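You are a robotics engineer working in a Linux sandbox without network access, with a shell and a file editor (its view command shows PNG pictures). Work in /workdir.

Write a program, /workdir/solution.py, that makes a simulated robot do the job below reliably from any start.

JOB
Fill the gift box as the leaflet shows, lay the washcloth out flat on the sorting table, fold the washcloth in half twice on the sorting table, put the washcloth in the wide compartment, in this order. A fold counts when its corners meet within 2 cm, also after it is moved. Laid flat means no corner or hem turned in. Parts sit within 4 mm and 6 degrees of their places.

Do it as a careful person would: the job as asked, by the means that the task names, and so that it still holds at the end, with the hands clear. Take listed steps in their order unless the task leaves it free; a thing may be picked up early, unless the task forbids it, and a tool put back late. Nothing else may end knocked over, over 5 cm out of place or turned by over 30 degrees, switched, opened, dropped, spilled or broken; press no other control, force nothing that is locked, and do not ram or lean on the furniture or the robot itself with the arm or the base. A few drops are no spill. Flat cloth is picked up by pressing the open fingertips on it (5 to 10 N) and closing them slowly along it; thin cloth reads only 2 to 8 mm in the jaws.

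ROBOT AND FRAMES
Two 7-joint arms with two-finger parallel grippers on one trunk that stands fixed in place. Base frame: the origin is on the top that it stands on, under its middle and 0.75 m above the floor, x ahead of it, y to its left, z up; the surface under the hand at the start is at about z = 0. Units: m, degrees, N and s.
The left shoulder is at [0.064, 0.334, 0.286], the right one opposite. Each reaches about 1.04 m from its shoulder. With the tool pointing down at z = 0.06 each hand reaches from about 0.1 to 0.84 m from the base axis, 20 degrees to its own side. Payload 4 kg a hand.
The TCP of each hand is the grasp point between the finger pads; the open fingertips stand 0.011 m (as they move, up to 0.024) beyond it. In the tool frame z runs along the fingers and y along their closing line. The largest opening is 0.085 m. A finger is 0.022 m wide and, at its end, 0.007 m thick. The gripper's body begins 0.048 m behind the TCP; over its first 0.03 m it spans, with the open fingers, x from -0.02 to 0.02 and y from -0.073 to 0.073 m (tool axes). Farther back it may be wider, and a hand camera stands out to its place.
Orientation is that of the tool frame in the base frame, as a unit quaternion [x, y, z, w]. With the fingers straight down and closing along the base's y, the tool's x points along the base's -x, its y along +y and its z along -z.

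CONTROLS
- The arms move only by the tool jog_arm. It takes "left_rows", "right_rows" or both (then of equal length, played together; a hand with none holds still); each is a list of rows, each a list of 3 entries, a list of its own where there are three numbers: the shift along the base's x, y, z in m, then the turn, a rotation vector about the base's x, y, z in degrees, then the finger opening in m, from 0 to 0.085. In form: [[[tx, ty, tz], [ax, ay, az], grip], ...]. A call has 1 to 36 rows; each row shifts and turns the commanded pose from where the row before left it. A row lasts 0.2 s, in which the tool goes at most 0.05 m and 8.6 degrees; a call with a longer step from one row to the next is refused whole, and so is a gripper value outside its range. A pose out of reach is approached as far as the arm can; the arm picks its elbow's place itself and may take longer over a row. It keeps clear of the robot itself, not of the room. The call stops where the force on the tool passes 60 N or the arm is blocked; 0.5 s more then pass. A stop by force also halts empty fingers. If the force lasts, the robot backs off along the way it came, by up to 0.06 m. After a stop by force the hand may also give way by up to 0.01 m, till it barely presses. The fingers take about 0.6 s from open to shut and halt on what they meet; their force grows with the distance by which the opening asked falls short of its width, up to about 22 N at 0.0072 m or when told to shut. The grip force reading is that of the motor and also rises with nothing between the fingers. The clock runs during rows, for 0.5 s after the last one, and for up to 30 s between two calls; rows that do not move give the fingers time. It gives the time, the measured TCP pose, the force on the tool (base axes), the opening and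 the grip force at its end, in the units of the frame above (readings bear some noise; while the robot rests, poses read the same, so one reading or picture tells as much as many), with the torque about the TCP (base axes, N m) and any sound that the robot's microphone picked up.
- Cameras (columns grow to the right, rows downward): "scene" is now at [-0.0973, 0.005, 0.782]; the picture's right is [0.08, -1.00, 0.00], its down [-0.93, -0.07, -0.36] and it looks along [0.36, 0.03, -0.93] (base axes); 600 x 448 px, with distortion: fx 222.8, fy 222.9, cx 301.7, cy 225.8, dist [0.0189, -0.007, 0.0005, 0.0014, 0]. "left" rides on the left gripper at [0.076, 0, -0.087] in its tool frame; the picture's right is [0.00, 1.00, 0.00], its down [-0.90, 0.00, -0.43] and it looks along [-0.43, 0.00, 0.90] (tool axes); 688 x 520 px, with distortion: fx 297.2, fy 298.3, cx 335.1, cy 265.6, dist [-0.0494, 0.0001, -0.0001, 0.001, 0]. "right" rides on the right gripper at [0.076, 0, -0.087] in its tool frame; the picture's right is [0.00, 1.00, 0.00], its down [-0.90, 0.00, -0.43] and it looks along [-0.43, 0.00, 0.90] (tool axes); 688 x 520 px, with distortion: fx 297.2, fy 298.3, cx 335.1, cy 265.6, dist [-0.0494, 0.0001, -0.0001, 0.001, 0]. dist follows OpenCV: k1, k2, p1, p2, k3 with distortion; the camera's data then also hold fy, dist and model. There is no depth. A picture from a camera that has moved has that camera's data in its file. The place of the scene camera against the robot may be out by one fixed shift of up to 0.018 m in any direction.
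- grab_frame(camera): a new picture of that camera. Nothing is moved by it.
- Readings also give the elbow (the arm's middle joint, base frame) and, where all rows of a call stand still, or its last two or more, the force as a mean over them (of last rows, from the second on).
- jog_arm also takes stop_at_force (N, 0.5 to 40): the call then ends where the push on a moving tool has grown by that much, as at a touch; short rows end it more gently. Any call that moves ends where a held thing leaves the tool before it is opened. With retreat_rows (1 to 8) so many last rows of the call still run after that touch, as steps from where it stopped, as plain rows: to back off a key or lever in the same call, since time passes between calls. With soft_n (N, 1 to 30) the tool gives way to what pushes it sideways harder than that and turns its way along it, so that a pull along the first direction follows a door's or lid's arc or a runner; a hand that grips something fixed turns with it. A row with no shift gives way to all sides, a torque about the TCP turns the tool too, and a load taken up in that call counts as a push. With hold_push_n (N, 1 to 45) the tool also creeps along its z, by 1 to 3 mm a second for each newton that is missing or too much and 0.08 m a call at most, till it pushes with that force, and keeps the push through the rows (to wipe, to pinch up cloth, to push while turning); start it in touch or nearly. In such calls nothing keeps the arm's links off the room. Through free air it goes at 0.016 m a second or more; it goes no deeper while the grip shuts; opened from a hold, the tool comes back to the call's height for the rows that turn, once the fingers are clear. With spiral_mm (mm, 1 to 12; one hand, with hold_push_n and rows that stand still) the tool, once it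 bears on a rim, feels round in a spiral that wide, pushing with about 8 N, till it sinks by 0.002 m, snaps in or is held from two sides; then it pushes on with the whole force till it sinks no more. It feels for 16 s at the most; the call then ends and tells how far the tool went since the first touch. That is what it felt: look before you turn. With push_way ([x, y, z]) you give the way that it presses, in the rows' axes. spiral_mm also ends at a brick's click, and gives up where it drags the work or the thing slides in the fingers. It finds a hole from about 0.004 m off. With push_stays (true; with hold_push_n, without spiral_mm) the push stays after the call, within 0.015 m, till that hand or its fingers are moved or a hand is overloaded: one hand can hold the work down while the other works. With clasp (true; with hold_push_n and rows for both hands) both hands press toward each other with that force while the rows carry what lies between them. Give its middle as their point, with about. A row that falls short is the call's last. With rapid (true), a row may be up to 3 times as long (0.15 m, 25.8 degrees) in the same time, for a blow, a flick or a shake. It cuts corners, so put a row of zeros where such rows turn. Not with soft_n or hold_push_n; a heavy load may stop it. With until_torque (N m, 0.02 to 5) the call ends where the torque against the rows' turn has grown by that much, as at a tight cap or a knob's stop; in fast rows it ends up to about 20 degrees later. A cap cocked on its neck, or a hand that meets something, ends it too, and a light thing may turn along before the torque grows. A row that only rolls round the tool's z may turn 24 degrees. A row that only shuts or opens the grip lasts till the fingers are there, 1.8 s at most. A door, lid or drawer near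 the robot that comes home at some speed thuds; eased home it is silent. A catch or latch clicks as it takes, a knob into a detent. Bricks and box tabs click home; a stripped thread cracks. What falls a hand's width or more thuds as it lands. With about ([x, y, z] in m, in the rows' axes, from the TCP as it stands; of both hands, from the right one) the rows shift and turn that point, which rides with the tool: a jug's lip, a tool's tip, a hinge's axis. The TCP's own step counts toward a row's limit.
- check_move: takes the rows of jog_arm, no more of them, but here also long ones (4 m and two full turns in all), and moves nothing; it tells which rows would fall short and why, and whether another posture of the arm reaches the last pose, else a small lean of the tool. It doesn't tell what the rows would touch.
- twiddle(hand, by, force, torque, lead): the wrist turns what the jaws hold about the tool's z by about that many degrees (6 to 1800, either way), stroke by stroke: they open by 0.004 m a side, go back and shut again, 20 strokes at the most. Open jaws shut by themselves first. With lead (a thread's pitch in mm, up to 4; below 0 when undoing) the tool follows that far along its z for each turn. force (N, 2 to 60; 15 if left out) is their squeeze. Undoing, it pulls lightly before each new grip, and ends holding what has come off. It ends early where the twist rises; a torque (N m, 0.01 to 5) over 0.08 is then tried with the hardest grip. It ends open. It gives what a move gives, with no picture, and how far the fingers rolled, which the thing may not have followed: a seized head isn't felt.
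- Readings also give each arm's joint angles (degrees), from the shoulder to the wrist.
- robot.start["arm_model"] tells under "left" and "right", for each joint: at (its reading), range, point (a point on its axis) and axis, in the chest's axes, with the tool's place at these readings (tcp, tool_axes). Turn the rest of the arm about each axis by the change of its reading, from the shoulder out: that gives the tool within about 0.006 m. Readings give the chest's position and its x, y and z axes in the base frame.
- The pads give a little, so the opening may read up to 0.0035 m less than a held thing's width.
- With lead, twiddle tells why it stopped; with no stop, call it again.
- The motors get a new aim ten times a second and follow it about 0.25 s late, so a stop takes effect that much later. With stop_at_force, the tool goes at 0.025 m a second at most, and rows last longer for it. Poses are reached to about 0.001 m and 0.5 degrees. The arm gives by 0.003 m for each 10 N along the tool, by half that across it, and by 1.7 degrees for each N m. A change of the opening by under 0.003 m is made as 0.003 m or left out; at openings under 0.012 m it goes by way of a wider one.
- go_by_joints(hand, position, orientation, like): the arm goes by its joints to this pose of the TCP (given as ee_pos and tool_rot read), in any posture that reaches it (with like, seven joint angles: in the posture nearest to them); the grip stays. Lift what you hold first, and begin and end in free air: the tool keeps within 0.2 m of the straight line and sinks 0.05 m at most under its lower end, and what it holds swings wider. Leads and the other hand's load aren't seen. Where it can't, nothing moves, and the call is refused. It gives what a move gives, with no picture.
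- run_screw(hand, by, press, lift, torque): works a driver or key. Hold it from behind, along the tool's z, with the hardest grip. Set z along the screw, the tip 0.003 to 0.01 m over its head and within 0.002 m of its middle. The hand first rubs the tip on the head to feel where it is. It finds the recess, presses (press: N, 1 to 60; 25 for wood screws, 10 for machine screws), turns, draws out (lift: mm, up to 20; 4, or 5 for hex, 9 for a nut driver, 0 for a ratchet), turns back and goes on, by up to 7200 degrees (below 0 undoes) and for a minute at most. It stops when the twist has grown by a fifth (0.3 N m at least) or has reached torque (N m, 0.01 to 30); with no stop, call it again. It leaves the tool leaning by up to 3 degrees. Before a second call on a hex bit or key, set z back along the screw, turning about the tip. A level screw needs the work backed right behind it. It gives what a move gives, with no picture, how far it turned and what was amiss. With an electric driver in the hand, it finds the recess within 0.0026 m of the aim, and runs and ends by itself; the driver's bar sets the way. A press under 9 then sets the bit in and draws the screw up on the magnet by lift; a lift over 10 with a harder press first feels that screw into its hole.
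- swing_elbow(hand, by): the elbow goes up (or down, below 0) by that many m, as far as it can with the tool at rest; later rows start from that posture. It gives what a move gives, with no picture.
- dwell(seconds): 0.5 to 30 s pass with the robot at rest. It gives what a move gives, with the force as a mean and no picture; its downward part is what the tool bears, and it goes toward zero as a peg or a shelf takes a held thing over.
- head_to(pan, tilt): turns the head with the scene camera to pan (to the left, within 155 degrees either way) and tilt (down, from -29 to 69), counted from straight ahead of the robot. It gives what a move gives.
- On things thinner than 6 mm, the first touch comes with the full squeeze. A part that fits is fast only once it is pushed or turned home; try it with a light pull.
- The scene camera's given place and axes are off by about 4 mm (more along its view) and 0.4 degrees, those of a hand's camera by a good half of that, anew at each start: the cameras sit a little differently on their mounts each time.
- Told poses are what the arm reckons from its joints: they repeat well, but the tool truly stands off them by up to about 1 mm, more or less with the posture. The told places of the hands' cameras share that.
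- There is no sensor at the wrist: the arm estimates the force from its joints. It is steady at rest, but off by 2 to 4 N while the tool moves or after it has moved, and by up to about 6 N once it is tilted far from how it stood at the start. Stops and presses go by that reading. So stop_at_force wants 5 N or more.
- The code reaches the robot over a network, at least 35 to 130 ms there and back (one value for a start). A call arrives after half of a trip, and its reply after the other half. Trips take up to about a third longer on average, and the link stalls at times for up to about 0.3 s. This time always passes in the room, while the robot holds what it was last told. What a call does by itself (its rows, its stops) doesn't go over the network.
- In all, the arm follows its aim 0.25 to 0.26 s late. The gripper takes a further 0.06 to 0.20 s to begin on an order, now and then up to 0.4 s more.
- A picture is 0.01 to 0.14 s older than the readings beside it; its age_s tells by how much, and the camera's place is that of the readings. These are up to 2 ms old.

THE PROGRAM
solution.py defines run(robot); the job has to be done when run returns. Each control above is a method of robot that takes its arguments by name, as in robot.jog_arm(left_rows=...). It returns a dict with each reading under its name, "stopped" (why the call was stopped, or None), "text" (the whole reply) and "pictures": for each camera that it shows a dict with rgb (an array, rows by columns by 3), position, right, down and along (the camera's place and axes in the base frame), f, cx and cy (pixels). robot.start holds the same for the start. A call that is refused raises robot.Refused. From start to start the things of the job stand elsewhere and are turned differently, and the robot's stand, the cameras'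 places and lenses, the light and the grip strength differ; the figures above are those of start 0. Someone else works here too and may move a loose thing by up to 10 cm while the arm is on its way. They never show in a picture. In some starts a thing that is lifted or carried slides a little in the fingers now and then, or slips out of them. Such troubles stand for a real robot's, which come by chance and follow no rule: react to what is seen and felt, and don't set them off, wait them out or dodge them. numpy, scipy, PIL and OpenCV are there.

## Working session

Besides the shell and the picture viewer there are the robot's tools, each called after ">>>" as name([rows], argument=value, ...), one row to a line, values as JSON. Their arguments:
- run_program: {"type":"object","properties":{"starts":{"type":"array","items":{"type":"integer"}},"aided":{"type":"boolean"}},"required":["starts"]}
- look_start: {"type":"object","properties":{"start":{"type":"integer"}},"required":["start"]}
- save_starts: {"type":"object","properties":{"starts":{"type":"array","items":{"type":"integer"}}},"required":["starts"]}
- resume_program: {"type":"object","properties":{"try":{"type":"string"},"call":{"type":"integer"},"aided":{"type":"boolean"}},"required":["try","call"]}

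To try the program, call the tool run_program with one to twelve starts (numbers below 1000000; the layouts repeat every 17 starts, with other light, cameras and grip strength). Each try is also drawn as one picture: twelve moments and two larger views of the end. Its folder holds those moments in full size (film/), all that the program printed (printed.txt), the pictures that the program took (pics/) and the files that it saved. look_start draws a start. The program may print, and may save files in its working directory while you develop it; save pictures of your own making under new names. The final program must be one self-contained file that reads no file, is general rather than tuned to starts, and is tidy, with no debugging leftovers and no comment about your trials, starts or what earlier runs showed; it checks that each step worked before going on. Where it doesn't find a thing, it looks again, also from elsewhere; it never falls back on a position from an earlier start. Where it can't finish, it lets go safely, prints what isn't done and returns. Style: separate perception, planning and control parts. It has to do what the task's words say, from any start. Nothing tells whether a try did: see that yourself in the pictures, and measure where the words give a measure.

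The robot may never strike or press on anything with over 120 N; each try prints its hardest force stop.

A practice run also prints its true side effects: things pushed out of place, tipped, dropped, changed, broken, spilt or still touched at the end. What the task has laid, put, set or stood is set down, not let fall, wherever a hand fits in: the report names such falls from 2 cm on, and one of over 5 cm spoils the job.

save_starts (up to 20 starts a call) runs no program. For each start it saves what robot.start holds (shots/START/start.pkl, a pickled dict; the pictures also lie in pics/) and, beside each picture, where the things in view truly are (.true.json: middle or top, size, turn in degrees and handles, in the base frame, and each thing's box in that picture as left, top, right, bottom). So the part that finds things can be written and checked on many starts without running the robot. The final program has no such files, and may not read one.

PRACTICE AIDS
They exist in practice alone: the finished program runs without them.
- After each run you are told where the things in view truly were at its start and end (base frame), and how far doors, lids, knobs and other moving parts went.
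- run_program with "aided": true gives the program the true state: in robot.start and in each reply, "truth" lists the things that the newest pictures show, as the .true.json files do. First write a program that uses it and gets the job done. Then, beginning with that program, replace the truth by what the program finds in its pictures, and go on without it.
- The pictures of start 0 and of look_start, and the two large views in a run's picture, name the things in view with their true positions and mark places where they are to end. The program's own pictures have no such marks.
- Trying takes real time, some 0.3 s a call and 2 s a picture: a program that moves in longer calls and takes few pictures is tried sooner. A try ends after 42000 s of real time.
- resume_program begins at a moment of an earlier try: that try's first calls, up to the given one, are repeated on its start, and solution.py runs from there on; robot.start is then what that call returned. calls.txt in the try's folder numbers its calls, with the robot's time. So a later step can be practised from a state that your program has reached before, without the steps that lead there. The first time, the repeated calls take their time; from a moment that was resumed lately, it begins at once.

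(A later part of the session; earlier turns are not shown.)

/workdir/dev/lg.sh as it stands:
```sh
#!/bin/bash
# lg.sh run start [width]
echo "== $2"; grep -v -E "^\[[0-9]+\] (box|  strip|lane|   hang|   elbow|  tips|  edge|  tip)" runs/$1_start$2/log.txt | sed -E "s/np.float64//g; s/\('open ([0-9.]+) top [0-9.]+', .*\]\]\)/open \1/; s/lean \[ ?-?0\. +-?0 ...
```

>>> run_program(starts=[189,190,191,192,193,194,195,196,197,198,199,200], aided=true)

```text
start 189: the program ran to its end; ended at 13 s after 11 calls; force stops 0; side effects: none; picture: runs/136_start189/film.png
truly, at the start (base frame, m): long strip middle [0.531, -0.516, 0.028], turned -45.0 degrees; short strip middle [0.46, -0.587, 0.028], turned -45.0 degrees; short strip middle [0.495, -0.551, 0.028], turned -45.0 degrees; pink jar middle [0.418, -0.633, 0.04], turned -7.0 degrees; yellow jar middle [0.42, -0.769, 0.04], turned -88.0 degrees; green jar middle [0.365, -0.58, 0.04], turned -32.0 degrees; purple jar middle [0.311, -0.633, 0.04], turned -107.0 degrees; orange jar middle [0.475, -0.717, 0.04], turned 19.0 degrees; blue jar middle [0.364, -0.686, 0.04], turned -82.0 degrees; washcloth middle [0.06, -0.143, 0.022], its own corners [[0.095, -0.177, 0.003], [0.057, -0.065, 0.007], [0.008, -0.168, 0.035], [0.061, -0.25, 0.003]], 28% lying open; sorting table top [0.327, -0.224, 0.0], turned -45.0 degrees; wide compartment top [0.33, -0.417, 0.01], turned -45.0 degrees; gift leaflet middle [0.392, -0.066, 0.133], turned -60.0 degrees; gift box middle [0.292, -0.455, 0.031], turned -45.0 degrees; gift board middle [0.371, -0.534, 0.01], turned -45.0 degrees
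truly, at the end (base frame, m): long strip middle [0.531, -0.516, 0.028], turned -45.0 degrees; short strip middle [0.46, -0.587, 0.028], turned -45.0 degrees; short strip middle [0.495, -0.551, 0.028], turned -45.0 degrees; pink jar middle [0.418, -0.633, 0.04], turned -7.0 degrees; yellow jar middle [0.42, -0.769, 0.04], turned -88.0 degrees; green jar middle [0.365, -0.58, 0.04], turned -32.0 degrees; purple jar middle [0.311, -0.633, 0.04], turned -107.0 degrees; orange jar middle [0.475, -0.717, 0.04], turned 19.0 degrees; blue jar middle [0.364, -0.686, 0.04], turned -82.0 degrees; washcloth middle [0.06, -0.143, 0.022], its own corners [[0.095, -0.177, 0.003], [0.057, -0.065, 0.007], [0.008, -0.168, 0.035], [0.061, -0.25, 0.003]], 28% lying open; sorting table top [0.327, -0.224, 0.0], turned -45.0 degrees; wide compartment top [0.33, -0.417, 0.01], turned -45.0 degrees; gift leaflet middle [0.392, -0.066, 0.133], turned -60.0 degrees; gift box middle [0.292, -0.455, 0.031], turned -45.0 degrees; gift board middle [0.371, -0.534, 0.01], turned -45.0 degrees

start 190: the program ran to its end; ended at 274 s after 153 calls; force stops 0; side effects: none; picture: runs/136_start190/film.png
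truly, at the start (base frame, m): long strip middle [0.495, -0.481, 0.028], turned -45.0 degrees; short strip middle [0.424, -0.552, 0.028], turned -45.0 degrees; short strip middle [0.46, -0.516, 0.028], turned -45.0 degrees; pink jar middle [0.383, -0.598, 0.04], turned -7.0 degrees; yellow jar middle [0.367, -0.757, 0.038], turned -60.0 degrees; green jar middle [0.33, -0.544, 0.04], turned -32.0 degrees; purple jar middle [0.276, -0.598, 0.04], turned -107.0 degrees; orange jar middle [0.436, -0.651, 0.04], turned 18.0 degrees; blue jar middle [0.329, -0.651, 0.04], turned -82.0 degrees; washcloth middle [-0.035, -0.178, 0.021], its own corners [[0.001, -0.212, 0.003], [-0.044, -0.108, 0.005], [-0.097, -0.195, 0.03], [-0.029, -0.287, 0.003]], 28% lying open; sorting table top [0.292, -0.189, 0.0], turned -45.0 degrees; wide compartment top [0.295, -0.381, 0.01], turned -45.0 degrees; gift leaflet middle [0.433, -0.083, 0.133], turned -54.0 degrees; gift board middle [0.336, -0.499, 0.01], turned -45.0 degrees; gift box middle [0.257, -0.419, 0.031], turned -45.0 degrees
truly, at the end (base frame, m): long strip middle [0.206, -0.465, 0.035], turned -46.0 degrees; short strip middle [0.383, -0.506, 0.027], turned -47.0 degrees; short strip middle [0.462, -0.516, 0.035], turned -46.0 degrees; pink jar middle [0.385, -0.597, 0.04], turned -8.0 degrees; yellow jar middle [0.367, -0.756, 0.038], turned -61.0 degrees; green jar middle [0.333, -0.545, 0.04], turned -34.0 degrees; purple jar middle [0.279, -0.599, 0.04], turned -107.0 degrees; orange jar middle [0.437, -0.65, 0.04], turned 17.0 degrees; blue jar middle [0.331, -0.651, 0.04], turned -83.0 degrees; washcloth middle [-0.035, -0.178, 0.021], its own corners [[0.001, -0.212, 0.003], [-0.044, -0.108, 0.005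], [-0.097, -0.195, 0.03], [-0.029, -0.287, 0.003]], 28% lying open; sorting table top [0.292, -0.189, 0.0], turned -45.0 degrees; wide compartment top [0.307, -0.366, 0.018], turned -46.0 degrees; gift board middle [0.339, -0.498, 0.01], turned -45.0 degrees; gift box middle [0.269, -0.405, 0.038], turned -46.0 degrees; teal t-shirt middle [0.536, -0.788, 0.037], its own corners (two of the hem, then the upper outer ends) [[0.591, -0.845, 0.002], [0.532, -0.801, 0.001], [0.567, -0.688, 0.001], [0.515, -0.885, 0.001]], the middle of its top edge [0.486, -0.72, 0.005], 19% lying open; gift leaflet middle [0.433, -0.083, 0.133], turned -54.0 degrees

start 191: the program ran to its end; ended at 780 s after 426 calls; force stops 0; side effects: none; picture: runs/136_start191/film.png
truly, at the start (base frame, m): long strip middle [0.495, -0.481, 0.028], turned -45.0 degrees; short strip middle [0.424, -0.551, 0.028], turned -45.0 degrees; short strip middle [0.46, -0.516, 0.028], turned -45.0 degrees; pink jar middle [0.383, -0.597, 0.04], turned -7.0 degrees; yellow jar middle [0.382, -0.704, 0.04], turned -57.0 degrees; green jar middle [0.33, -0.544, 0.04], turned -32.0 degrees; purple jar middle [0.255, -0.609, 0.04], turned -39.0 degrees; orange jar middle [0.436, -0.65, 0.04], turned 18.0 degrees; blue jar middle [0.329, -0.651, 0.04], turned -82.0 degrees; washcloth middle [0.009, -0.158, 0.021], its own corners [[0.045, -0.189, 0.003], [-0.006, -0.085, 0.007], [-0.056, -0.184, 0.033], [0.035, -0.26, 0.003]], 28% lying open; sorting table top [0.292, -0.189, 0.0], turned -45.0 degrees; wide compartment top [0.295, -0.381, 0.01], turned -45.0 degrees; gift leaflet middle [0.394, -0.052, 0.133], turned -59.0 degrees; gift board middle [0.336, -0.498, 0.01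], turned -45.0 degrees; gift box middle [0.257, -0.419, 0.031], turned -45.0 degrees
truly, at the end (base frame, m): pink jar middle [0.173, -0.422, 0.043], turned -8.0 degrees; yellow jar middle [0.213, -0.463, 0.043], turned -58.0 degrees; green jar middle [0.254, -0.503, 0.043], turned -49.0 degrees; washcloth middle [0.286, -0.358, 0.024], its own corners [[0.293, -0.273, 0.037], [0.287, -0.279, 0.012], [0.293, -0.269, 0.013], [0.295, -0.266, 0.018]], 25% lying open; sorting table top [0.292, -0.189, 0.0], turned -45.0 degrees; wide compartment top [0.295, -0.383, 0.01], turned -45.0 degrees; gift box middle [0.257, -0.421, 0.031], turned -45.0 degrees; gift board middle [0.336, -0.499, 0.01], turned -45.0 degrees; gift leaflet middle [0.416, -0.038, 0.133], turned -57.0 degrees

start 192: the program ran to its end; ended at 987 s after 551 calls; force stops 0; side effects: none; picture: runs/136_start192/film.png
truly, at the start (base frame, m): long strip middle [0.566, -0.481, 0.028], turned -45.0 degrees; short strip middle [0.495, -0.552, 0.028], turned -45.0 degrees; short strip middle [0.53, -0.516, 0.028], turned -45.0 degrees; pink jar middle [0.453, -0.598, 0.04], turned -7.0 degrees; yellow jar middle [0.438, -0.725, 0.04], turned 116.0 degrees; green jar middle [0.4, -0.544, 0.04], turned -32.0 degrees; purple jar middle [0.346, -0.598, 0.04], turned -107.0 degrees; orange jar middle [0.506, -0.651, 0.04], turned 18.0 degrees; blue jar middle [0.4, -0.651, 0.04], turned -82.0 degrees; washcloth middle [0.15, -0.116, 0.02], its own corners [[0.182, -0.159, 0.003], [0.171, -0.043, 0.003], [0.082, -0.111, 0.027], [0.125, -0.224, 0.003]], 32% lying open; sorting table top [0.362, -0.189, 0.0], turned -45.0 degrees; wide compartment top [0.365, -0.381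, 0.01], turned -45.0 degrees; gift leaflet middle [0.398, -0.02, 0.133], turned -28.0 degrees; gift board middle [0.407, -0.499, 0.01], turned -45.0 degrees; gift box middle [0.327, -0.419, 0.031], turned -45.0 degrees; teal t-shirt middle [0.606, -0.788, 0.037], its own corners (two of the hem, then the upper outer ends) [[0.662, -0.845, 0.002], [0.602, -0.801, 0.001], [0.638, -0.688, 0.001], [0.586, -0.885, 0.001]], the middle of its top edge [0.556, -0.72, 0.005], 19% lying open
truly, at the end (base frame, m): long strip middle [0.265, -0.482, 0.03], turned -45.0 degrees; short strip middle [0.244, -0.461, 0.03], turned -136.0 degrees; short strip middle [0.285, -0.503, 0.03], turned -135.0 degrees; pink jar middle [0.243, -0.423, 0.043], turned -7.0 degrees; yellow jar middle [0.283, -0.461, 0.043], turned 115.0 degrees; green jar middle [0.324, -0.504, 0.043], turned -32.0 degrees; purple jar middle [0.206, -0.459, 0.043], turned -108.0 degrees; orange jar middle [0.245, -0.499, 0.043], turned 14.0 degrees; blue jar middle [0.287, -0.544, 0.043], turned -79.0 degrees; washcloth middle [0.357, -0.358, 0.023], its own corners [[0.356, -0.275, 0.017], [0.354, -0.277, 0.012], [0.358, -0.273, 0.028], [0.367, -0.266, 0.024]], 26% lying open; sorting table top [0.362, -0.189, 0.0], turned -45.0 degrees; wide compartment top [0.365, -0.383, 0.01], turned -45.0 degrees; gift box middle [0.327, -0.421, 0.031], turned -45.0 degrees; gift board middle [0.407, -0.499, 0.01], turned -45.0 degrees; gift leaflet middle [0.414, -0.009, 0.133], turned -30.0 degrees

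start 193: the program ran to its end; ended at 1464 s after 813 calls; force stops 0; side effects: none; picture: runs/136_start193/film.png
truly, at the start (base frame, m): long strip middle [0.566, -0.481, 0.028], turned -45.0 degrees; short strip middle [0.495, -0.551, 0.028], turned -45.0 degrees; short strip middle [0.531, -0.516, 0.028], turned -45.0 degrees; pink jar middle [0.453, -0.597, 0.04], turned -7.0 degrees; yellow jar middle [0.468, -0.716, 0.04], turned 130.0 degrees; green jar middle [0.4, -0.544, 0.04], turned -32.0 degrees; purple jar middle [0.347, -0.598, 0.04], turned -107.0 degrees; orange jar middle [0.507, -0.65, 0.04], turned 18.0 degrees; blue jar middle [0.4, -0.651, 0.04], turned -82.0 degrees; washcloth middle [0.132, -0.18, 0.022], its own corners [[0.159, -0.218, 0.003], [0.134, -0.101, 0.007], [0.063, -0.196, 0.032], [0.135, -0.285, 0.003]], 27% lying open; sorting table top [0.362, -0.189, 0.0], turned -45.0 degrees; wide compartment top [0.365, -0.381, 0.01], turned -45.0 degrees; gift leaflet middle [0.423, -0.079, 0.133], turned -38.0 degrees; gift board middle [0.407, -0.498, 0.01], turned -45.0 degrees; gift box middle [0.328, -0.419, 0.031], turned -45.0 degrees; teal t-shirt middle [0.607, -0.788, 0.037], its own corners (two of the hem, then the upper outer ends) [[0.662, -0.845, 0.002], [0.603, -0.801, 0.001], [0.638, -0.688, 0.001], [0.586, -0.885, 0.001]], the middle of its top edge [0.557, -0.72, 0.005], 19% lying open
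truly, at the end (base frame, m): long strip middle [0.265, -0.482, 0.03], turned -45.0 degrees; short strip middle [0.245, -0.461, 0.03], turned -135.0 degrees; pink jar middle [0.243, -0.423, 0.043], turned -8.0 degrees; yellow jar middle [0.284, -0.463, 0.043], turned 130.0 degrees; purple jar middle [0.205, -0.459, 0.043], turned -107.0 degrees; orange jar middle [0.245, -0.501, 0.043], turned 15.0 degrees; washcloth middle [0.36, -0.356, 0.023], its own corners [[0.363, -0.267, 0.026], [0.35, -0.279, 0.039], [0.359, -0.273, 0.013], [0.36, -0.27, 0.018]], 25% lying open; sorting table top [0.362, -0.189, 0.0], turned -45.0 degrees; wide compartment top [0.365, -0.383, 0.01], turned -45.0 degrees; gift box middle [0.327, -0.42, 0.031], turned -45.0 degrees; gift board middle [0.407, -0.498, 0.01], turned -45.0 degrees; gift leaflet middle [0.443, -0.061, 0.133], turned -42.0 degrees

start 194: the program ran to its end; ended at 635 s after 363 calls; force stops 0; side effects: none; picture: runs/136_start194/film.png
truly, at the start (base frame, m): long strip middle [0.566, -0.481, 0.028], turned -45.0 degrees; short strip middle [0.495, -0.551, 0.028], turned -45.0 degrees; short strip middle [0.531, -0.516, 0.028], turned -45.0 degrees; pink jar middle [0.453, -0.597, 0.04], turned -7.0 degrees; yellow jar middle [0.448, -0.744, 0.04], turned 92.0 degrees; green jar middle [0.4, -0.544, 0.04], turned -32.0 degrees; purple jar middle [0.347, -0.598, 0.04], turned -107.0 degrees; orange jar middle [0.52, -0.681, 0.04], turned 13.0 degrees; blue jar middle [0.4, -0.651, 0.04], turned -82.0 degrees; washcloth middle [0.102, -0.163, 0.021], its own corners [[0.138, -0.197, 0.003], [0.088, -0.089, 0.007], [0.032, -0.189, 0.031], [0.129, -0.264, 0.003]], 28% lying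 open; sorting table top [0.362, -0.189, 0.0], turned -45.0 degrees; wide compartment top [0.365, -0.381, 0.01], turned -45.0 degrees; gift leaflet middle [0.497, -0.071, 0.133], turned -33.0 degrees; gift box middle [0.328, -0.419, 0.031], turned -45.0 degrees; gift board middle [0.407, -0.498, 0.01], turned -45.0 degrees
truly, at the end (base frame, m): long strip middle [0.266, -0.481, 0.03], turned -45.0 degrees; short strip middle [0.246, -0.46, 0.03], turned -135.0 degrees; pink jar middle [0.245, -0.421, 0.043], turned -7.0 degrees; yellow jar middle [0.285, -0.462, 0.043], turned 92.0 degrees; purple jar middle [0.208, -0.458, 0.043], turned -108.0 degrees; orange jar middle [0.248, -0.5, 0.043], turned 13.0 degrees; washcloth middle [0.357, -0.359, 0.023], its own corners [[0.356, -0.275, 0.013], [0.362, -0.271, 0.018], [0.368, -0.265, 0.025], [0.357, -0.274, 0.03]], 26% lying open; sorting table top [0.362, -0.189, 0.0], turned -45.0 degrees; wide compartment top [0.366, -0.382, 0.01], turned -45.0 degrees; gift box middle [0.329, -0.42, 0.031], turned -45.0 degrees; gift board middle [0.407, -0.498, 0.01], turned -45.0 degrees; gift leaflet middle [0.497, -0.071, 0.133], turned -33.0 degrees

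start 195: the program ran to its end; ended at 673 s after 385 calls; force stops 0; side effects: none; picture: runs/136_start195/film.png
truly, at the start (base frame, m): long strip middle [0.566, -0.481, 0.028], turned -45.0 degrees; short strip middle [0.495, -0.551, 0.028], turned -45.0 degrees; short strip middle [0.531, -0.516, 0.028], turned -45.0 degrees; pink jar middle [0.453, -0.597, 0.04], turned -7.0 degrees; yellow jar middle [0.453, -0.704, 0.04], turned -57.0 degrees; green jar middle [0.4, -0.544, 0.04], turned -32.0 degrees; purple jar middle [0.347, -0.598, 0.04], turned -107.0 degrees; orange jar middle [0.507, -0.65, 0.04], turned 18.0 degrees; blue jar middle [0.4, -0.651, 0.04], turned -82.0 degrees; washcloth middle [0.035, -0.143, 0.021], its own corners [[0.072, -0.173, 0.003], [0.021, -0.069, 0.006], [-0.032, -0.168, 0.031], [0.06, -0.244, 0.003]], 29% lying open; sorting table top [0.362, -0.189, 0.0], turned -45.0 degrees; wide compartment top [0.365, -0.381, 0.01], turned -45.0 degrees; gift leaflet middle [0.406, -0.056, 0.133], turned -34.0 degrees; gift box middle [0.328, -0.419, 0.031], turned -45.0 degrees; gift board middle [0.407, -0.498, 0.01], turned -45.0 degrees
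truly, at the end (base frame, m): long strip middle [0.265, -0.482, 0.03], turned -45.0 degrees; short strip middle [0.245, -0.461, 0.03], turned -136.0 degrees; short strip middle [0.285, -0.502, 0.03], turned -135.0 degrees; pink jar middle [0.243, -0.422, 0.043], turned -10.0 degrees; yellow jar middle [0.284, -0.463, 0.043], turned -58.0 degrees; green jar middle [0.325, -0.504, 0.043], turned -33.0 degrees; purple jar middle [0.206, -0.46, 0.043], turned -108.0 degrees; orange jar middle [0.245, -0.499, 0.043], turned 14.0 degrees; washcloth middle [0.361, -0.356, 0.022], its own corners [[0.36, -0.271, 0.029], [0.368, -0.267, 0.027], [0.372, -0.271, 0.018], [0.359, -0.272, 0.013]], 26% lying open; sorting table top [0.362, -0.189, 0.0], turned -45.0 degrees; wide compartment top [0.365, -0.383, 0.01], turned -45.0 degrees; gift box middle [0.327, -0.42, 0.031], turned -45.0 degrees; gift board middle [0.407, -0.498, 0.01], turned -45.0 degrees; gift leaflet middle [0.425, -0.036, 0.133], turned -39.0 degrees

start 196: the program ran to its end; ended at 747 s after 411 calls; force stops 0; side effects: none; picture: runs/136_start196/film.png
truly, at the start (base frame, m): long strip middle [0.566, -0.481, 0.028], turned -45.0 degrees; short strip middle [0.495, -0.551, 0.028], turned -45.0 degrees; short strip middle [0.531, -0.516, 0.028], turned -45.0 degrees; pink jar middle [0.453, -0.597, 0.04], turned -7.0 degrees; yellow jar middle [0.484, -0.734, 0.038], turned 150.0 degrees; green jar middle [0.4, -0.544, 0.04], turned -32.0 degrees; purple jar middle [0.347, -0.598, 0.04], turned -107.0 degrees; orange jar middle [0.507, -0.65, 0.04], turned 18.0 degrees; blue jar middle [0.4, -0.651, 0.04], turned -82.0 degrees; washcloth middle [0.15, -0.12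, 0.019], its own corners [[0.178, -0.162, 0.003], [0.169, -0.047, 0.003], [0.058, -0.013, 0.023], [0.115, -0.224, 0.003]], 36% lying open; sorting table top [0.362, -0.189, 0.0], turned -45.0 degrees; wide compartment top [0.365, -0.381, 0.01], turned -45.0 degrees; gift leaflet middle [0.383, -0.046, 0.133], turned -49.0 degrees; gift box middle [0.328, -0.419, 0.031], turned -45.0 degrees; gift board middle [0.407, -0.498, 0.01], turned -45.0 degrees
truly, at the end (base frame, m): long strip middle [0.267, -0.48, 0.03], turned -45.0 degrees; short strip middle [0.247, -0.46, 0.03], turned -135.0 degrees; short strip middle [0.288, -0.5, 0.03], turned -134.0 degrees; pink jar middle [0.246, -0.42, 0.043], turned -8.0 degrees; yellow jar middle [0.286, -0.463, 0.043], turned 166.0 degrees; green jar middle [0.328, -0.501, 0.043], turned -32.0 degrees; purple jar middle [0.209, -0.457, 0.043], turned -108.0 degrees; orange jar middle [0.249, -0.499, 0.043], turned 15.0 degrees; blue jar middle [0.29, -0.541, 0.043], turned -79.0 degrees; washcloth middle [0.362, -0.354, 0.023], its own corners [[0.36, -0.271, 0.03], [0.369, -0.267, 0.013], [0.381, -0.276, 0.019], [0.367, -0.264, 0.02]], 26% lying open; sorting table top [0.362, -0.189, 0.0], turned -45.0 degrees; wide compartment top [0.367, -0.381, 0.01], turned -45.0 degrees; gift box middle [0.33, -0.419, 0.031], turned -45.0 degrees; gift board middle [0.407, -0.498, 0.01], turned -45.0 degrees; gift leaflet middle [0.403, -0.028, 0.133], turned -49.0 degrees

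start 197: the program ran to its end; ended at 803 s after 435 calls; force stops 0; side effects: none; picture: runs/136_start197/film.png
truly, at the start (base frame, m): long strip middle [0.566, -0.481, 0.028], turned -45.0 degrees; short strip middle [0.495, -0.551, 0.028], turned -45.0 degrees; short strip middle [0.531, -0.516, 0.028], turned -45.0 degrees; pink jar middle [0.453, -0.597, 0.04], turned -7.0 degrees; yellow jar middle [0.43, -0.751, 0.037], turned -131.0 degrees; green jar middle [0.401, -0.532, 0.04], turned 62.0 degrees; purple jar middle [0.347, -0.598, 0.04], turned -107.0 degrees; orange jar middle [0.525, -0.646, 0.04], turned -172.0 degrees; blue jar middle [0.4, -0.651, 0.04], turned -82.0 degrees; washcloth middle [0.131, -0.104, 0.022], its own corners [[0.163, -0.136, 0.003], [0.133, -0.027, 0.007], [0.06, -0.112, 0.032], [0.133, -0.212, 0.003]], 28% lying open; sorting table top [0.362, -0.189, 0.0], turned -45.0 degrees; wide compartment top [0.365, -0.381, 0.01], turned -45.0 degrees; gift leaflet middle [0.436, -0.08, 0.133], turned -58.0 degrees; gift board middle [0.407, -0.498, 0.01], turned -45.0 degrees; gift box middle [0.328, -0.419, 0.031], turned -45.0 degrees; teal t-shirt middle [0.607, -0.788, 0.037], its own corners (two of the hem, then the upper outer ends) [[0.662, -0.845, 0.002], [0.603, -0.801, 0.001], [0.638, -0.688, 0.001], [0.586, -0.885, 0.001]], the middle of its top edge [0.557, -0.72, 0.005], 19% lying open
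truly, at the end (base frame, m): long strip middle [0.265, -0.481, 0.03], turned -45.0 degrees; short strip middle [0.244, -0.46, 0.03], turned -136.0 degrees; pink jar middle [0.243, -0.421, 0.043], turned -7.0 degrees; yellow jar middle [0.284, -0.463, 0.043], turned -100.0 degrees; purple jar middle [0.206, -0.459, 0.043], turned -107.0 degrees; orange jar middle [0.246, -0.499, 0.043], turned -172.0 degrees; washcloth middle [0.358, -0.359, 0.023], its own corners [[0.362, -0.27, 0.013], [0.358, -0.272, 0.021], [0.373, -0.271, 0.026], [0.358, -0.278, 0.039]], 26% lying open; sorting table top [0.362, -0.189, 0.0], turned -45.0 degrees; wide compartment top [0.366, -0.382, 0.01], turned -45.0 degrees; gift box middle [0.328, -0.42, 0.031], turned -45.0 degrees; gift board middle [0.407, -0.498, 0.01], turned -45.0 degrees; gift leaflet middle [0.441, -0.076, 0.133], turned -58.0 degrees
truly, parts that move: right drawer of the table slides from 0 (shut) to 310 (open) mm: 0 at the start, 0 to 0 on the way, 0 at the end

start 198: the program ran to its end; ended at 597 s after 357 calls; force stops 0; side effects: none; picture: runs/136_start198/film.png
truly, at the start (base frame, m): long strip middle [0.566, -0.481, 0.028], turned -45.0 degrees; short strip middle [0.495, -0.552, 0.028], turned -45.0 degrees; short strip middle [0.53, -0.516, 0.028], turned -45.0 degrees; pink jar middle [0.453, -0.598, 0.04], turned -7.0 degrees; yellow jar middle [0.453, -0.704, 0.04], turned -57.0 degrees; green jar middle [0.4, -0.544, 0.04], turned -32.0 degrees; purple jar middle [0.346, -0.598, 0.04], turned -107.0 degrees; orange jar middle [0.525, -0.655, 0.04], turned -140.0 degrees; blue jar middle [0.4, -0.651, 0.04], turned -82.0 degrees; washcloth middle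 [0.112, -0.118, 0.021], its own corners [[0.148, -0.15, 0.003], [0.105, -0.043, 0.007], [0.041, -0.136, 0.032], [0.122, -0.224, 0.003]], 28% lying open; sorting table top [0.362, -0.189, 0.0], turned -45.0 degrees; wide compartment top [0.365, -0.381, 0.01], turned -45.0 degrees; gift leaflet middle [0.394, -0.023, 0.133], turned -41.0 degrees; gift board middle [0.407, -0.499, 0.01], turned -45.0 degrees; gift box middle [0.327, -0.419, 0.031], turned -45.0 degrees
truly, at the end (base frame, m): long strip middle [0.265, -0.483, 0.03], turned -45.0 degrees; short strip middle [0.245, -0.462, 0.03], turned -135.0 degrees; pink jar middle [0.243, -0.422, 0.043], turned -8.0 degrees; yellow jar middle [0.284, -0.463, 0.043], turned -58.0 degrees; purple jar middle [0.206, -0.46, 0.043], turned -108.0 degrees; orange jar middle [0.245, -0.501, 0.043], turned -141.0 degrees; washcloth middle [0.358, -0.358, 0.023], its own corners [[0.362, -0.271, 0.017], [0.358, -0.274, 0.013], [0.355, -0.275, 0.031], [0.362, -0.269, 0.022]], 25% lying open; sorting table top [0.362, -0.189, 0.0], turned -45.0 degrees; wide compartment top [0.365, -0.383, 0.01], turned -45.0 degrees; gift box middle [0.327, -0.421, 0.031], turned -45.0 degrees; gift board middle [0.406, -0.499, 0.01], turned -45.0 degrees; gift leaflet middle [0.403, -0.031, 0.133], turned -40.0 degrees

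start 199: the program ran to its end; ended at 620 s after 357 calls; force stops 0; side effects: none; picture: runs/136_start199/film.png
truly, at the start (base frame, m): long strip middle [0.566, -0.481, 0.028], turned -45.0 degrees; short strip middle [0.495, -0.551, 0.028], turned -45.0 degrees; short strip middle [0.531, -0.516, 0.028], turned -45.0 degrees; pink jar middle [0.453, -0.597, 0.04], turned -7.0 degrees; yellow jar middle [0.444, -0.74, 0.04], turned 160.0 degrees; green jar middle [0.4, -0.544, 0.04], turned -32.0 degrees; purple jar middle [0.347, -0.598, 0.04], turned -107.0 degrees; orange jar middle [0.507, -0.65, 0.04], turned 18.0 degrees; blue jar middle [0.4, -0.651, 0.04], turned -82.0 degrees; washcloth middle [0.127, -0.142, 0.024], its own corners [[0.15, -0.178, 0.003], [0.137, -0.063, 0.009], [0.148, -0.159, 0.062], [0.085, -0.244, 0.003]], 25% lying open; sorting table top [0.362, -0.189, 0.0], turned -45.0 degrees; wide compartment top [0.365, -0.381, 0.01], turned -45.0 degrees; gift box middle [0.328, -0.419, 0.031], turned -45.0 degrees; gift board middle [0.407, -0.498, 0.01], turned -45.0 degrees; gift leaflet middle [0.398, -0.046, 0.133], turned -53.0 degrees
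truly, at the end (base frame, m): long strip middle [0.265, -0.483, 0.03], turned -45.0 degrees; short strip middle [0.244, -0.462, 0.03], turned -135.0 degrees; pink jar middle [0.242, -0.424, 0.043], turned -8.0 degrees; yellow jar middle [0.284, -0.465, 0.043], turned 159.0 degrees; purple jar middle [0.206, -0.461, 0.043], turned -107.0 degrees; orange jar middle [0.245, -0.501, 0.043], turned 17.0 degrees; washcloth middle [0.357, -0.359, 0.023], its own corners [[0.36, -0.272, 0.013], [0.366, -0.272, 0.019], [0.365, -0.266, 0.026], [0.353, -0.277, 0.032]], 26% lying open; sorting table top [0.362, -0.189, 0.0], turned -45.0 degrees; wide compartment top [0.365, -0.383, 0.01], turned -45.0 degrees; gift box middle [0.327, -0.421, 0.031], turned -45.0 degrees; gift board middle [0.406, -0.499, 0.01], turned -45.0 degrees; gift leaflet middle [0.411, -0.036, 0.133], turned -52.0 degrees
truly, parts that move: right drawer of the table slides from 0 (shut) to 310 (open) mm: 0 at the start, 0 to 0 on the way, 0 at the end

start 200: the program ran to its end; ended at 730 s after 413 calls; force stops 0; side effects: none; picture: runs/136_start200/film.png
truly, at the start (base frame, m): long strip middle [0.566, -0.481, 0.028], turned -45.0 degrees; short strip middle [0.495, -0.552, 0.028], turned -45.0 degrees; short strip middle [0.53, -0.516, 0.028], turned -45.0 degrees; pink jar middle [0.453, -0.598, 0.04], turned -7.0 degrees; yellow jar middle [0.463, -0.733, 0.04], turned 175.0 degrees; green jar middle [0.4, -0.544, 0.04], turned -32.0 degrees; purple jar middle [0.346, -0.598, 0.04], turned -107.0 degrees; orange jar middle [0.506, -0.651, 0.04], turned 18.0 degrees; blue jar middle [0.4, -0.651, 0.04], turned -82.0 degrees; washcloth middle [0.051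, -0.156, 0.02], its own corners [[0.089, -0.192, 0.003], [0.041, -0.083, 0.004], [-0.072, -0.096, 0.009], [0.063, -0.267, 0.003]], 34% lying open; sorting table top [0.362, -0.189, 0.0], turned -45.0 degrees; wide compartment top [0.365, -0.381, 0.01], turned -45.0 degrees; gift leaflet middle [0.384, -0.025, 0.133], turned -39.0 degrees; gift board middle [0.407, -0.499, 0.01], turned -45.0 degrees; teal t-shirt middle [0.606, -0.788, 0.037], its own corners (two of the hem, then the upper outer ends) [[0.662, -0.845, 0.002], [0.602, -0.801, 0.001], [0.638, -0.688, 0.001], [0.586, -0.885, 0.001]], the middle of its top edge [0.556, -0.72, 0.005], 19% lying open; gift box middle [0.327, -0.419, 0.031], turned -45.0 degrees
truly, at the end (base frame, m): long strip middle [0.266, -0.481, 0.03], turned -45.0 degrees; short strip middle [0.246, -0.46, 0.03], turned -135.0 degrees; pink jar middle [0.245, -0.422, 0.043], turned -8.0 degrees; yellow jar middle [0.287, -0.464, 0.043], turned 172.0 degrees; purple jar middle [0.207, -0.459, 0.043], turned -107.0 degrees; washcloth middle [0.361, -0.354, 0.023], its own corners [[0.364, -0.276, 0.018], [0.362, -0.269, 0.017], [0.364, -0.267, 0.031], [0.352, -0.278, 0.013]], 25% lying open; sorting table top [0.362, -0.189, 0.0], turned -45.0 degrees; wide compartment top [0.366, -0.382, 0.01], turned -45.0 degrees; gift box middle [0.328, -0.42, 0.031], turned -45.0 degrees; gift board middle [0.407, -0.499, 0.01], turned -45.0 degrees; gift leaflet middle [0.395, -0.012, 0.133], turned -40.0 degrees
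```

```bash
cd /workdir; for d in runs/136_*; do echo $d; grep -E "another try|starts over|GAP|Done|Not done|righting|Error|adjust|handed" $d/log.txt | tr -s ' ' | cut -c1-170; done
```

```text
runs/136_start189
[0] Not done: fill the gift box; lay the washcloth flat, fold it twice and put it in the box (the left arm fell short).
runs/136_start190
[16] handed back 0.048099487449251216 [-22.7, -0.1, -17.1] y-0.2 t53/0.1@-132 op 0.0027
[16] The short strip needs another try: it does not go in
[22] handed back 0.012099928876308882 [0.0, 0.6, -0.2] y-0.0 t0/0.2@-63 op 0.0027
[22] The short strip needs another try: it catches on the rim
[28] handed back 0.011299904174601597 [-0.5, 1.1, -0.2] y0.4 t2/0.2@171 op 0.0027
[28] The short strip needs another try: it catches on the rim
[32] handed back 0.012499999973454537 [0.2, 0.3, -3.3] y-0.2 t4/0.4@189 op 0.0027
[32] The short strip needs another try: the right arm fell short
[36] handed back 0.000199782139327552 [-0.0, 1.3, -0.1] y0.3 t2/0.3@137 op 0.0027
[36] The short strip needs another try: the right arm fell short
[40] handed back 9.992696825533026e-05 [-0.1, 1.4, -0.2] y0.2 t1/0.3@24 op 0.0027
[40] The short strip needs another try: the right arm fell short
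[41] Not done: fill the gift box; lay the washcloth flat, fold it twice and put it in the box (the short strip is not in the box).
runs/136_start191
[52] adjust blue jar 0.0
[63] Flattening starts over: no corner came free
[70] Flattening starts over: no side corner landed in the open
[93] GAP left 14 true 17 [ 2. 15. 13.6 145.3 -0.5 135.6] u [17. 12. 4. 16.] v [15. 2. 4. 9.]
[100] GAP right 15 true 15 [ 1.2 9.5 16.3 143.9 10. 140.8] u [18. 7. 3. 10.] v [16. 13. 12. 16.]
[100] Done: the box is filled and the folded washcloth lies in its wide compartment.
runs/136_start192
[67] Folding starts over: stopped in row 9 (left hand): the held thing left the tool; the commanded pose is now the measured one
[72] Flattening starts over: the cloth slipped out of the fingers
[87] Flattening starts over: the right arm fell short
[110] GAP left 15 true 18 [ 0.5 13. 14.4 144.7 -3.5 132.4] u [20. 14. 2. 15.] v [ 5. -1. 3. -0.]
[117] GAP right 12 true 17 [ -0.5 11.5 9.8 141.6 9. 137.8] u [17. 14. -0. 11.] v [11. 11. 12. 11.]
[117] Done: the box is filled and the folded washcloth lies in its wide compartment.
runs/136_start193
[52] adjust orange jar 0.0
[55] adjust orange jar 0.0
[70] Flattening starts over: the cloth slipped out of the fingers
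[83] Flattening starts over: no side corner landed in the open
[85] Flattening starts over: stopped in row 13 (left hand): the held thing left the tool; the commanded pose is now the measured one
[117] GAP left 28 true 14 [ -0.5 -0.5 27. 144.2 -1.5 134.4] u [12. 5. 1. 15.] v [6. 5. 0. 4.]
[117] Folding starts over: the corners do not meet
[126] Flattening starts over: no corner of the cloth is in sight
[134] Flattening starts over: the cloth slipped out of the fingers
[162] GAP left 16 true 14 [ -0. 13.5 11. 143.3 -1. 136.4] u [12. 7. 1. 15.] v [5. 3. 1. 3.]
[169] GAP right 15 true 18 [ 5.5 20.5 9.8 146.2 13.5 143.7] u [14. 11. 7. 25.] v [17. 16. 16. 14.]
[169] Done: the box is filled and the folded washcloth lies in its wide compartment.
runs/136_start194
[59] Flattening starts over: the cloth slipped out of the fingers
[81] GAP left 15 true 13 [ -4. 9.5 3.8 137.6 1. 137.9] u [ 6. 3. -1. 12.] v [6. 6. 1. 2.]
[88] GAP right 15 true 16 [ 3. 18. 15.8 147.9 8. 138.3] u [20. 13. 4. 19.] v [10. 12. 12. 10.]
[88] Done: the box is filled and the folded washcloth lies in its wide compartment.
runs/136_start195
[52] adjust blue jar 0.0
[85] GAP left 13 true 12 [ -0. 11.5 11.2 142.3 -0.5 136.1] u [ 7. 2. -0. 12.] v [2. 8. 3. 1.]
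[92] GAP right 15 true 13 [ 3. 13.5 17.5 146.5 9. 141. ] u [14. 5. 4. 13.] v [12. 21. 15. 12.]
[92] Done: the box is filled and the folded washcloth lies in its wide compartment.
runs/136_start196
[29] handed back 0.0025695246440899655 [-1.1, 1.5, -1.1] y0.0 t3/0.2@26 op 0.0384
[69] Flattening starts over: no side corner landed in the open
[91] GAP left 16 true 16 [ -1. 11. 3.2 138.1 1.5 141.4] u [ 5. 2. 3. 13.] v [10. 13. 0. 1.]
[98] GAP right 15 true 22 [ 2. 16. 4.2 141.1 5.5 141.2] u [ 6. 4. 6. 16.] v [11. 26. 7. 7.]
[98] Done: the box is filled and the folded washcloth lies in its wide compartment.
runs/136_start197
[18] The short strip needs another try: stopped in row 4 (right hand): the held thing left the tool; the commanded pose is now the measured one
[32] handed back 0.0003730689952252536 [-0.5, -0.3, 0.1] y0.0 t1/0.1@-27 op 0.0372
[82] Flattening starts over: the cloth slipped out of the fingers
[96] GAP left 15 true 15 [ -1. 12.5 9.9 142.2 -2.5 133. ] u [10. 7. -1. 14.] v [ 5. -1. 2. 3.]
[103] GAP right 17 true 17 [ 2. 18.5 6.8 143.7 6.5 140.9] u [11. 15. 4. 19.] v [ 9. 7. 17. 12.]
[103] Done: the box is filled and the folded washcloth lies in its wide compartment.
runs/136_start198
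[52] adjust blue jar 0.0
[55] adjust blue jar 0.0
[81] GAP left 14 true 14 [ 1.5 13.5 9.8 142.7 -1. 135.4] u [14. 8. 4. 15.] v [11. 2. 1. 3.]
[88] GAP right 12 true 9 [ 4. 15.5 13.5 145.5 12. 142.4] u [12. 7. 5. 14.] v [15. 16. 15. 14.]
[88] Done: the box is filled and the folded washcloth lies in its wide compartment.
runs/136_start199
[79] GAP left 15 true 12 [ -2. 11.5 8. 140.7 -1.5 134.9] u [11. 7. 2. 13.] v [ 6. 2. -1. 2.]
[86] GAP right 16 true 16 [ 2. 18. 11.2 145.6 7.5 138.6] u [10. 6. 3. 19.] v [ 9. 14. 9. 8.]
[86] Done: the box is filled and the folded washcloth lies in its wide compartment.
runs/136_start200
[18] The short strip needs another try: stopped in row 4 (right hand): the held thing left the tool; the commanded pose is now the measured one
[89] GAP left 12 true 11 [ 1.7 11. 8.3 140.7 -1. 136.8] u [15. 8. 5. 10.] v [6. 7. 1. 6.]
[96] GAP right 11 true 16 [ 2.5 7. 13.7 141.4 14. 138.2] u [22. 12. 8. 5.] v [15. 23. 16. 17.]
[96] Done: the box is filled and the folded washcloth lies in its wide compartment.
```

```bash
cd /workdir; cat runs/136_start189/log.txt | cut -c1-250; dev/lg.sh 136 190 200 | head -120
```

```text
[0]    jog left t 6.4 [0.321, 0.164, 0.403] goal [0.304, 0.114, 0.413] yaw 182/225 F [-0.6  0.5  0.5] op 0.0851 the left arm fell short
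[0]      ['left hand out of reach, approached as far as the arm can: row 24 (row 24: the arm would meet the other arm; short by 0.005 m and 4.0 degrees)']
[0]    jog left t 7.2 [0.322, 0.164, 0.402] goal [0.304, 0.114, 0.413] yaw 182/225 F [-0.5  0.4  0.6] op 0.0851 the left arm fell short
[0]      ['left hand out of reach, approached as far as the arm can: row 1 (row 1: the arm would meet the other arm; short by 0.009 m and 7.0 degrees)']
[0] Looking around once more: the left arm fell short
[0]    jog left t 8.7 [0.322, 0.164, 0.402] goal [0.304, 0.114, 0.413] yaw 182/225 F [-0.6  0.3  0.5] op 0.0851 the left arm fell short
[0]      ['left hand out of reach, approached as far as the arm can: row 1 (row 1: the arm would meet the other arm; short by 0.009 m and 7.0 degrees)']
[0]    jog left t 9.5 [0.322, 0.164, 0.402] goal [0.304, 0.114, 0.413] yaw 182/225 F [-0.5  0.3  0.5] op 0.0851 the left arm fell short
[0]      ['left hand out of reach, approached as far as the arm can: row 1 (row 1: the arm would meet the other arm; short by 0.009 m and 7.0 degrees)']
[0] Looking around once more: the left arm fell short
[0]    jog left t 11.0 [0.322, 0.164, 0.402] goal [0.304, 0.114, 0.413] yaw 182/225 F [-0.8  0.4  0.4] op 0.0851 the left arm fell short
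[0]      ['left hand out of reach, approached as far as the arm can: row 1 (row 1: the arm would meet the other arm; short by 0.009 m and 7.0 degrees)']
[0]    jog left t 11.8 [0.322, 0.164, 0.402] goal [0.304, 0.114, 0.413] yaw 182/225 F [-0.5  0.3  0.6] op 0.0851 the left arm fell short
[0]      ['left hand out of reach, approached as far as the arm can: row 1 (row 1: the arm would meet the other arm; short by 0.009 m and 7.0 degrees)']
[0] y", line 1851, in find_leaflet
    view = self.look_at("left", (x, y, 0), 0.5, (225, 180, 270))
  File "solution.py", line 1823, in look_at
    return self.look_from(hand, pose.opened(0.0) if self.arms.grips_something(hand) else pose)
           ~~~~~~~~~~~~~~^^^^^^^^^^^^^^^^^^^^^^^^^^^^^^^^^^^^^^^^^^^^^^^^^^^^^^^^^^^^^^^^^^^^^
  File "solution.py", line 1817, in look_from
    self.travel(hand, pose)
    ~~~~~~~~~~~^^^^^^^^^^^^
  File "solution.py", line 1802, in travel
    self.arms.go(hand, *plan_route(self.room, self.arms.pose(hand), goal), step=step)
    ~~~~~~~~~~~~^^^^^^^^^^^^^^^^^^^^^^^^^^^^^^^^^^^^^^^^^^^^^^^^^^^^^^^^^^^^^^^^^^^^^
  File "solution.py", line 328, in go
    self.move({hand: list(poses)}, step, **options)
    ~~~~~~~~~^^^^^^^^^^^^^^^^^^^^^^^^^^^^^^^^^^^^^^
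  File "solution.py", line 312, in move
    raise Stopped(trouble)
<run_path>.Stopped: the left arm fell short

[0] Not done: fill the gift box; lay the washcloth flat, fold it twice and put it in the box (the left arm fell short).
[0] end 13.3
== 190
[8] long strip t 39.5
[9] rough [0.1, 0.1, 0.0] y0.0 t0/0.0@45 28
[10] fine [0.2, 0.2, 0.0] y0.1 t0/0.0@45 27
[10] grasp long strip Grasp(along=0.0, depth=0.02246909588943928, lean=8, width=0.003, wide=0.013600000000000001) yaws 135 135 room 0.0120 0.0163
[10] gripped 0.0027 [-0.3 -0.3 0.9]
[11] box (array([-0. , 0.2, 0. ]), '0.03', 66)
[11] above [0.7, 0.2, 0.0] y-0.2 t0/0.2@90 op 0.0027
[11] trim [-0.7 -0.1 0. ] 0.04 -> [0.1 0.4 0.2] -0.07
[11] seat -0.0000 0 0 [ 0.4 -1.6 4.2] False
[11] end off [-0.3 -0.6 -0. ] 0.17
[12] box (array([-0.2, -0.3, 0. ]), '0.00', 83)
[12] placed [-0.0, -0.1, -0.0] y-0.0 t0/0.0@45 True (np.int64(21), np.float32(0.11821311))
[12] short strip t 71.7
[13] rough [0.1, -0.8, 0.0] y0.1 t0/0.0@45 20
[14] fine [0.2, -0.6, 0.0] y0.0 t0/0.0@45 20
[14] grasp short strip Grasp(along=0.02, depth=0.010835812809355201, lean=-28, width=0.003, wide=0.013600000000000001) yaws 135 225 room 0.0116 0.0084
[14] gripped 0.0027 [1.9 1.6 1.7]
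[15] box (array([0.2, 0.6, 0. ]), '0.05', 76)
[15] above [1.1, -0.7, -2.5] y-0.0 t4/0.3@3 op 0.0027
[15] trim [0. 0. 0.] 0.00 -> [-0.1 0.2 0. ] 0.05
[15] seat 0.0424 0 0 [2.7 0.1 1.4] True
[15] seat 0.0422 0 0 [ 3.6 -0.1 1.3] True
[16] handed back 0.048099487449251216 [-22.7, -0.1, -17.1] y-0.2 t53/0.1@-132 op 0.0027
[16] The short strip needs another try: it does not go in
[17] truth [([0.628, -0.089, 0.027], 2.0, 2), ([0.692, -0.038, 0.028], 0.0, 0)]
[18] rough [0.0, 0.2, 0.0] y0.3 t0/0.0@45 20
[19] fine [-0.1, 0.3, 0.0] y0.3 t0/0.0@45 20
[19] grasp short strip Grasp(along=0.02, depth=0.010835812809355201, lean=-28, width=0.003, wide=0.013600000000000001) yaws 315 225 room 0.0120 0.0084
[19] gripped 0.0027 [-0.4 -0.8 0.4]
[20] box (array([3.5, 2.1, 0. ]), '-1.51', 42)
[20] above [0.9, -0.0, 0.6] y-0.1 t0/0.3@215 op 0.0027
[21] caught True [0.8, 0.4, 0.7] y0.0 t4/4.3@88 op 0.0027
[22] handed back 0.012099928876308882 [0.0, 0.6, -0.2] y-0.0 t0/0.2@-63 op 0.0027
[22] The short strip needs another try: it catches on the rim
[23] truth [([0.628, -0.089, 0.027], 2.0, 2), ([0.692, -0.038, 0.035], -1.0, 10)]
[24] rough [0.8, -0.6, -1.0] y1.4 t2/0.0@45 19
[25] fine [0.2, -0.5, -1.0] y1.3 t2/0.0@45 17
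[25] grasp short strip Grasp(along=0.02, depth=0.010835812809355201, lean=-28, width=0.003, wide=0.013600000000000001) yaws 316 224 room 0.0071 0.0084
[25] gripped 0.0027 [-0.6 -1.4 0.3]
[26] box (array([0.6, 0.5, 0. ]), '-0.02', 41)
[26] above [0.5, 1.2, -1.1] y-0.5 t2/0.2@72 op 0.0027
[27] caught True [0.8, 0.1, -0.7] y0.5 t6/4.5@92 op 0.0027
[28] handed back 0.011299904174601597 [-0.5, 1.1, -0.2] y0.4 t2/0.2@171 op 0.0027
[28] The short strip needs another try: it catches on the rim
[29] truth [([0.628, -0.088, 0.027], 0.0, 2), ([0.692, -0.038, 0.035], -1.0, 10)]
[30] rough [0.1, -0.0, -1.0] y0.7 t2/0.0@45 18
[31] fine [0.2, 0.0, -1.0] y0.8 t2/0.0@45 18
[31] grasp short strip Grasp(along=0.02, depth=0.010170888093434746, lean=-32, width=0.003, wide=0.013600000000000001) yaws 314 44 room 0.0044 0.0073
[31] gripped 0.0027 [ 1.4 -2.9 0.5]
[31] jog right t 198.4 [0.566, -0.134, 0.144] goal [0.542, -0.114, 0.144] yaw 189/71 F [2.9 1.9 0.7] op 0.0027 the right arm fell short
[31] ['right hand out of reach, approached as far as the arm can: row 19 (row 19: joint 4 at its end (1 is at the shoulder); short by 0.003 m and 3.0 degrees)']
[32] handed back 0.012499999973454537 [0.2, 0.3, -3.3] y-0.2 t4/0.4@189 op 0.0027
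[32] The short strip needs another try: the right arm fell short
[33] truth [([0.629, -0.088, 0.027], -1.0, 2), ([0.692, -0.038, 0.035], -1.0, 10)]
[34] rough [0.6, -0.8, -1.0] y0.5 t2/0.0@45 18
[35] fine [0.1, -0.0, -1.0] y0.3 t2/0.0@45 17
[35] grasp short strip Grasp(along=0.02, depth=0.010170888093434746, lean=-32, width=0.003, wide=0.013600000000000001) yaws 314 44 room 0.0051 0.0073
[35] gripped 0.0027 [ 0.4 -2.1 0.7]
[35] jog right t 231.3 [0.566, -0.136, 0.144] goal [0.543, -0.116, 0.144] yaw 186/71 F [2.8 0.6 0.1] op 0.0027 the right arm fell short
[35] ['right hand out of reach, approached as far as the arm can: row 20 (row 20: joint 4 at its end (1 is at the shoulder); short by 0.006 m and 7.0 degrees)']
[36] handed back 0.000199782139327552 [-0.0, 1.3, -0.1] y0.3 t2/0.3@137 op 0.0027
[36] The short strip needs another try: the right arm fell short
[37] truth [([0.629, -0.087, 0.027], -1.0, 2), ([0.692, -0.038, 0.035], -1.0, 10)]
[38] rough [0.3, -0.0, -1.0] y1.7 t2/0.0@45 18
[39] fine [-0.2, 0.1, -1.0] y1.1 t2/0.0@45 17
[39] grasp short strip Grasp(along=0.02, depth=0.010170888093434746, lean=-32, width=0.003, wide=0.013600000000000001) yaws 313 44 room 0.0085 0.0073
[39] gripped 0.0027 [ 0.4 -1.9 1. ]
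[39] jog right t 261.5 [0.566, -0.135, 0.145] goal [0.543, -0.114, 0.144] yaw 187/70 F [ 1.9 -0.1 -0.1] op 0.0027 the right arm fell short
[39] ['right hand out of reach, approached as far as the arm can: row 20 (row 20: joint 4 at its end (1 is at the shoulder); short by 0.006 m and 7.0 degrees)']
[40] handed back 9.992696825533026e-05 [-0.1, 1.4, -0.2] y0.2 t1/0.3@24 op 0.0027
[40] The short strip needs another try: the right arm fell short
[41] truth [([0.629, -0.087, 0.027], -2.0, 2), ([0.692, -0.038, 0.035], -1.0, 10)]
[41] Traceback (most recent call last):
 File "solution.py", line 2726, in run
 box.fill(plan_parts(survey.explore(box.look_around)))
 ~~~~~~~~^^^^^^^^^^^^^^^^^^^^^^^^^^^^^^^^^^^^^^^^^^^^^
 File "solution.py", line 2218, in fill
 self.insist(part)
 ~~~~~~~~~~~^^^^^^
 File "solution.py", line 2170, in insist
 raise Failed(f"the {part.name} is not in the box")
<run_path>.Failed: the short strip is not in the box

[41] Not done: fill the gift box; lay the washcloth flat, fold it twice and put it in the box (the short strip is not in the box).
[41] end 274.3
```

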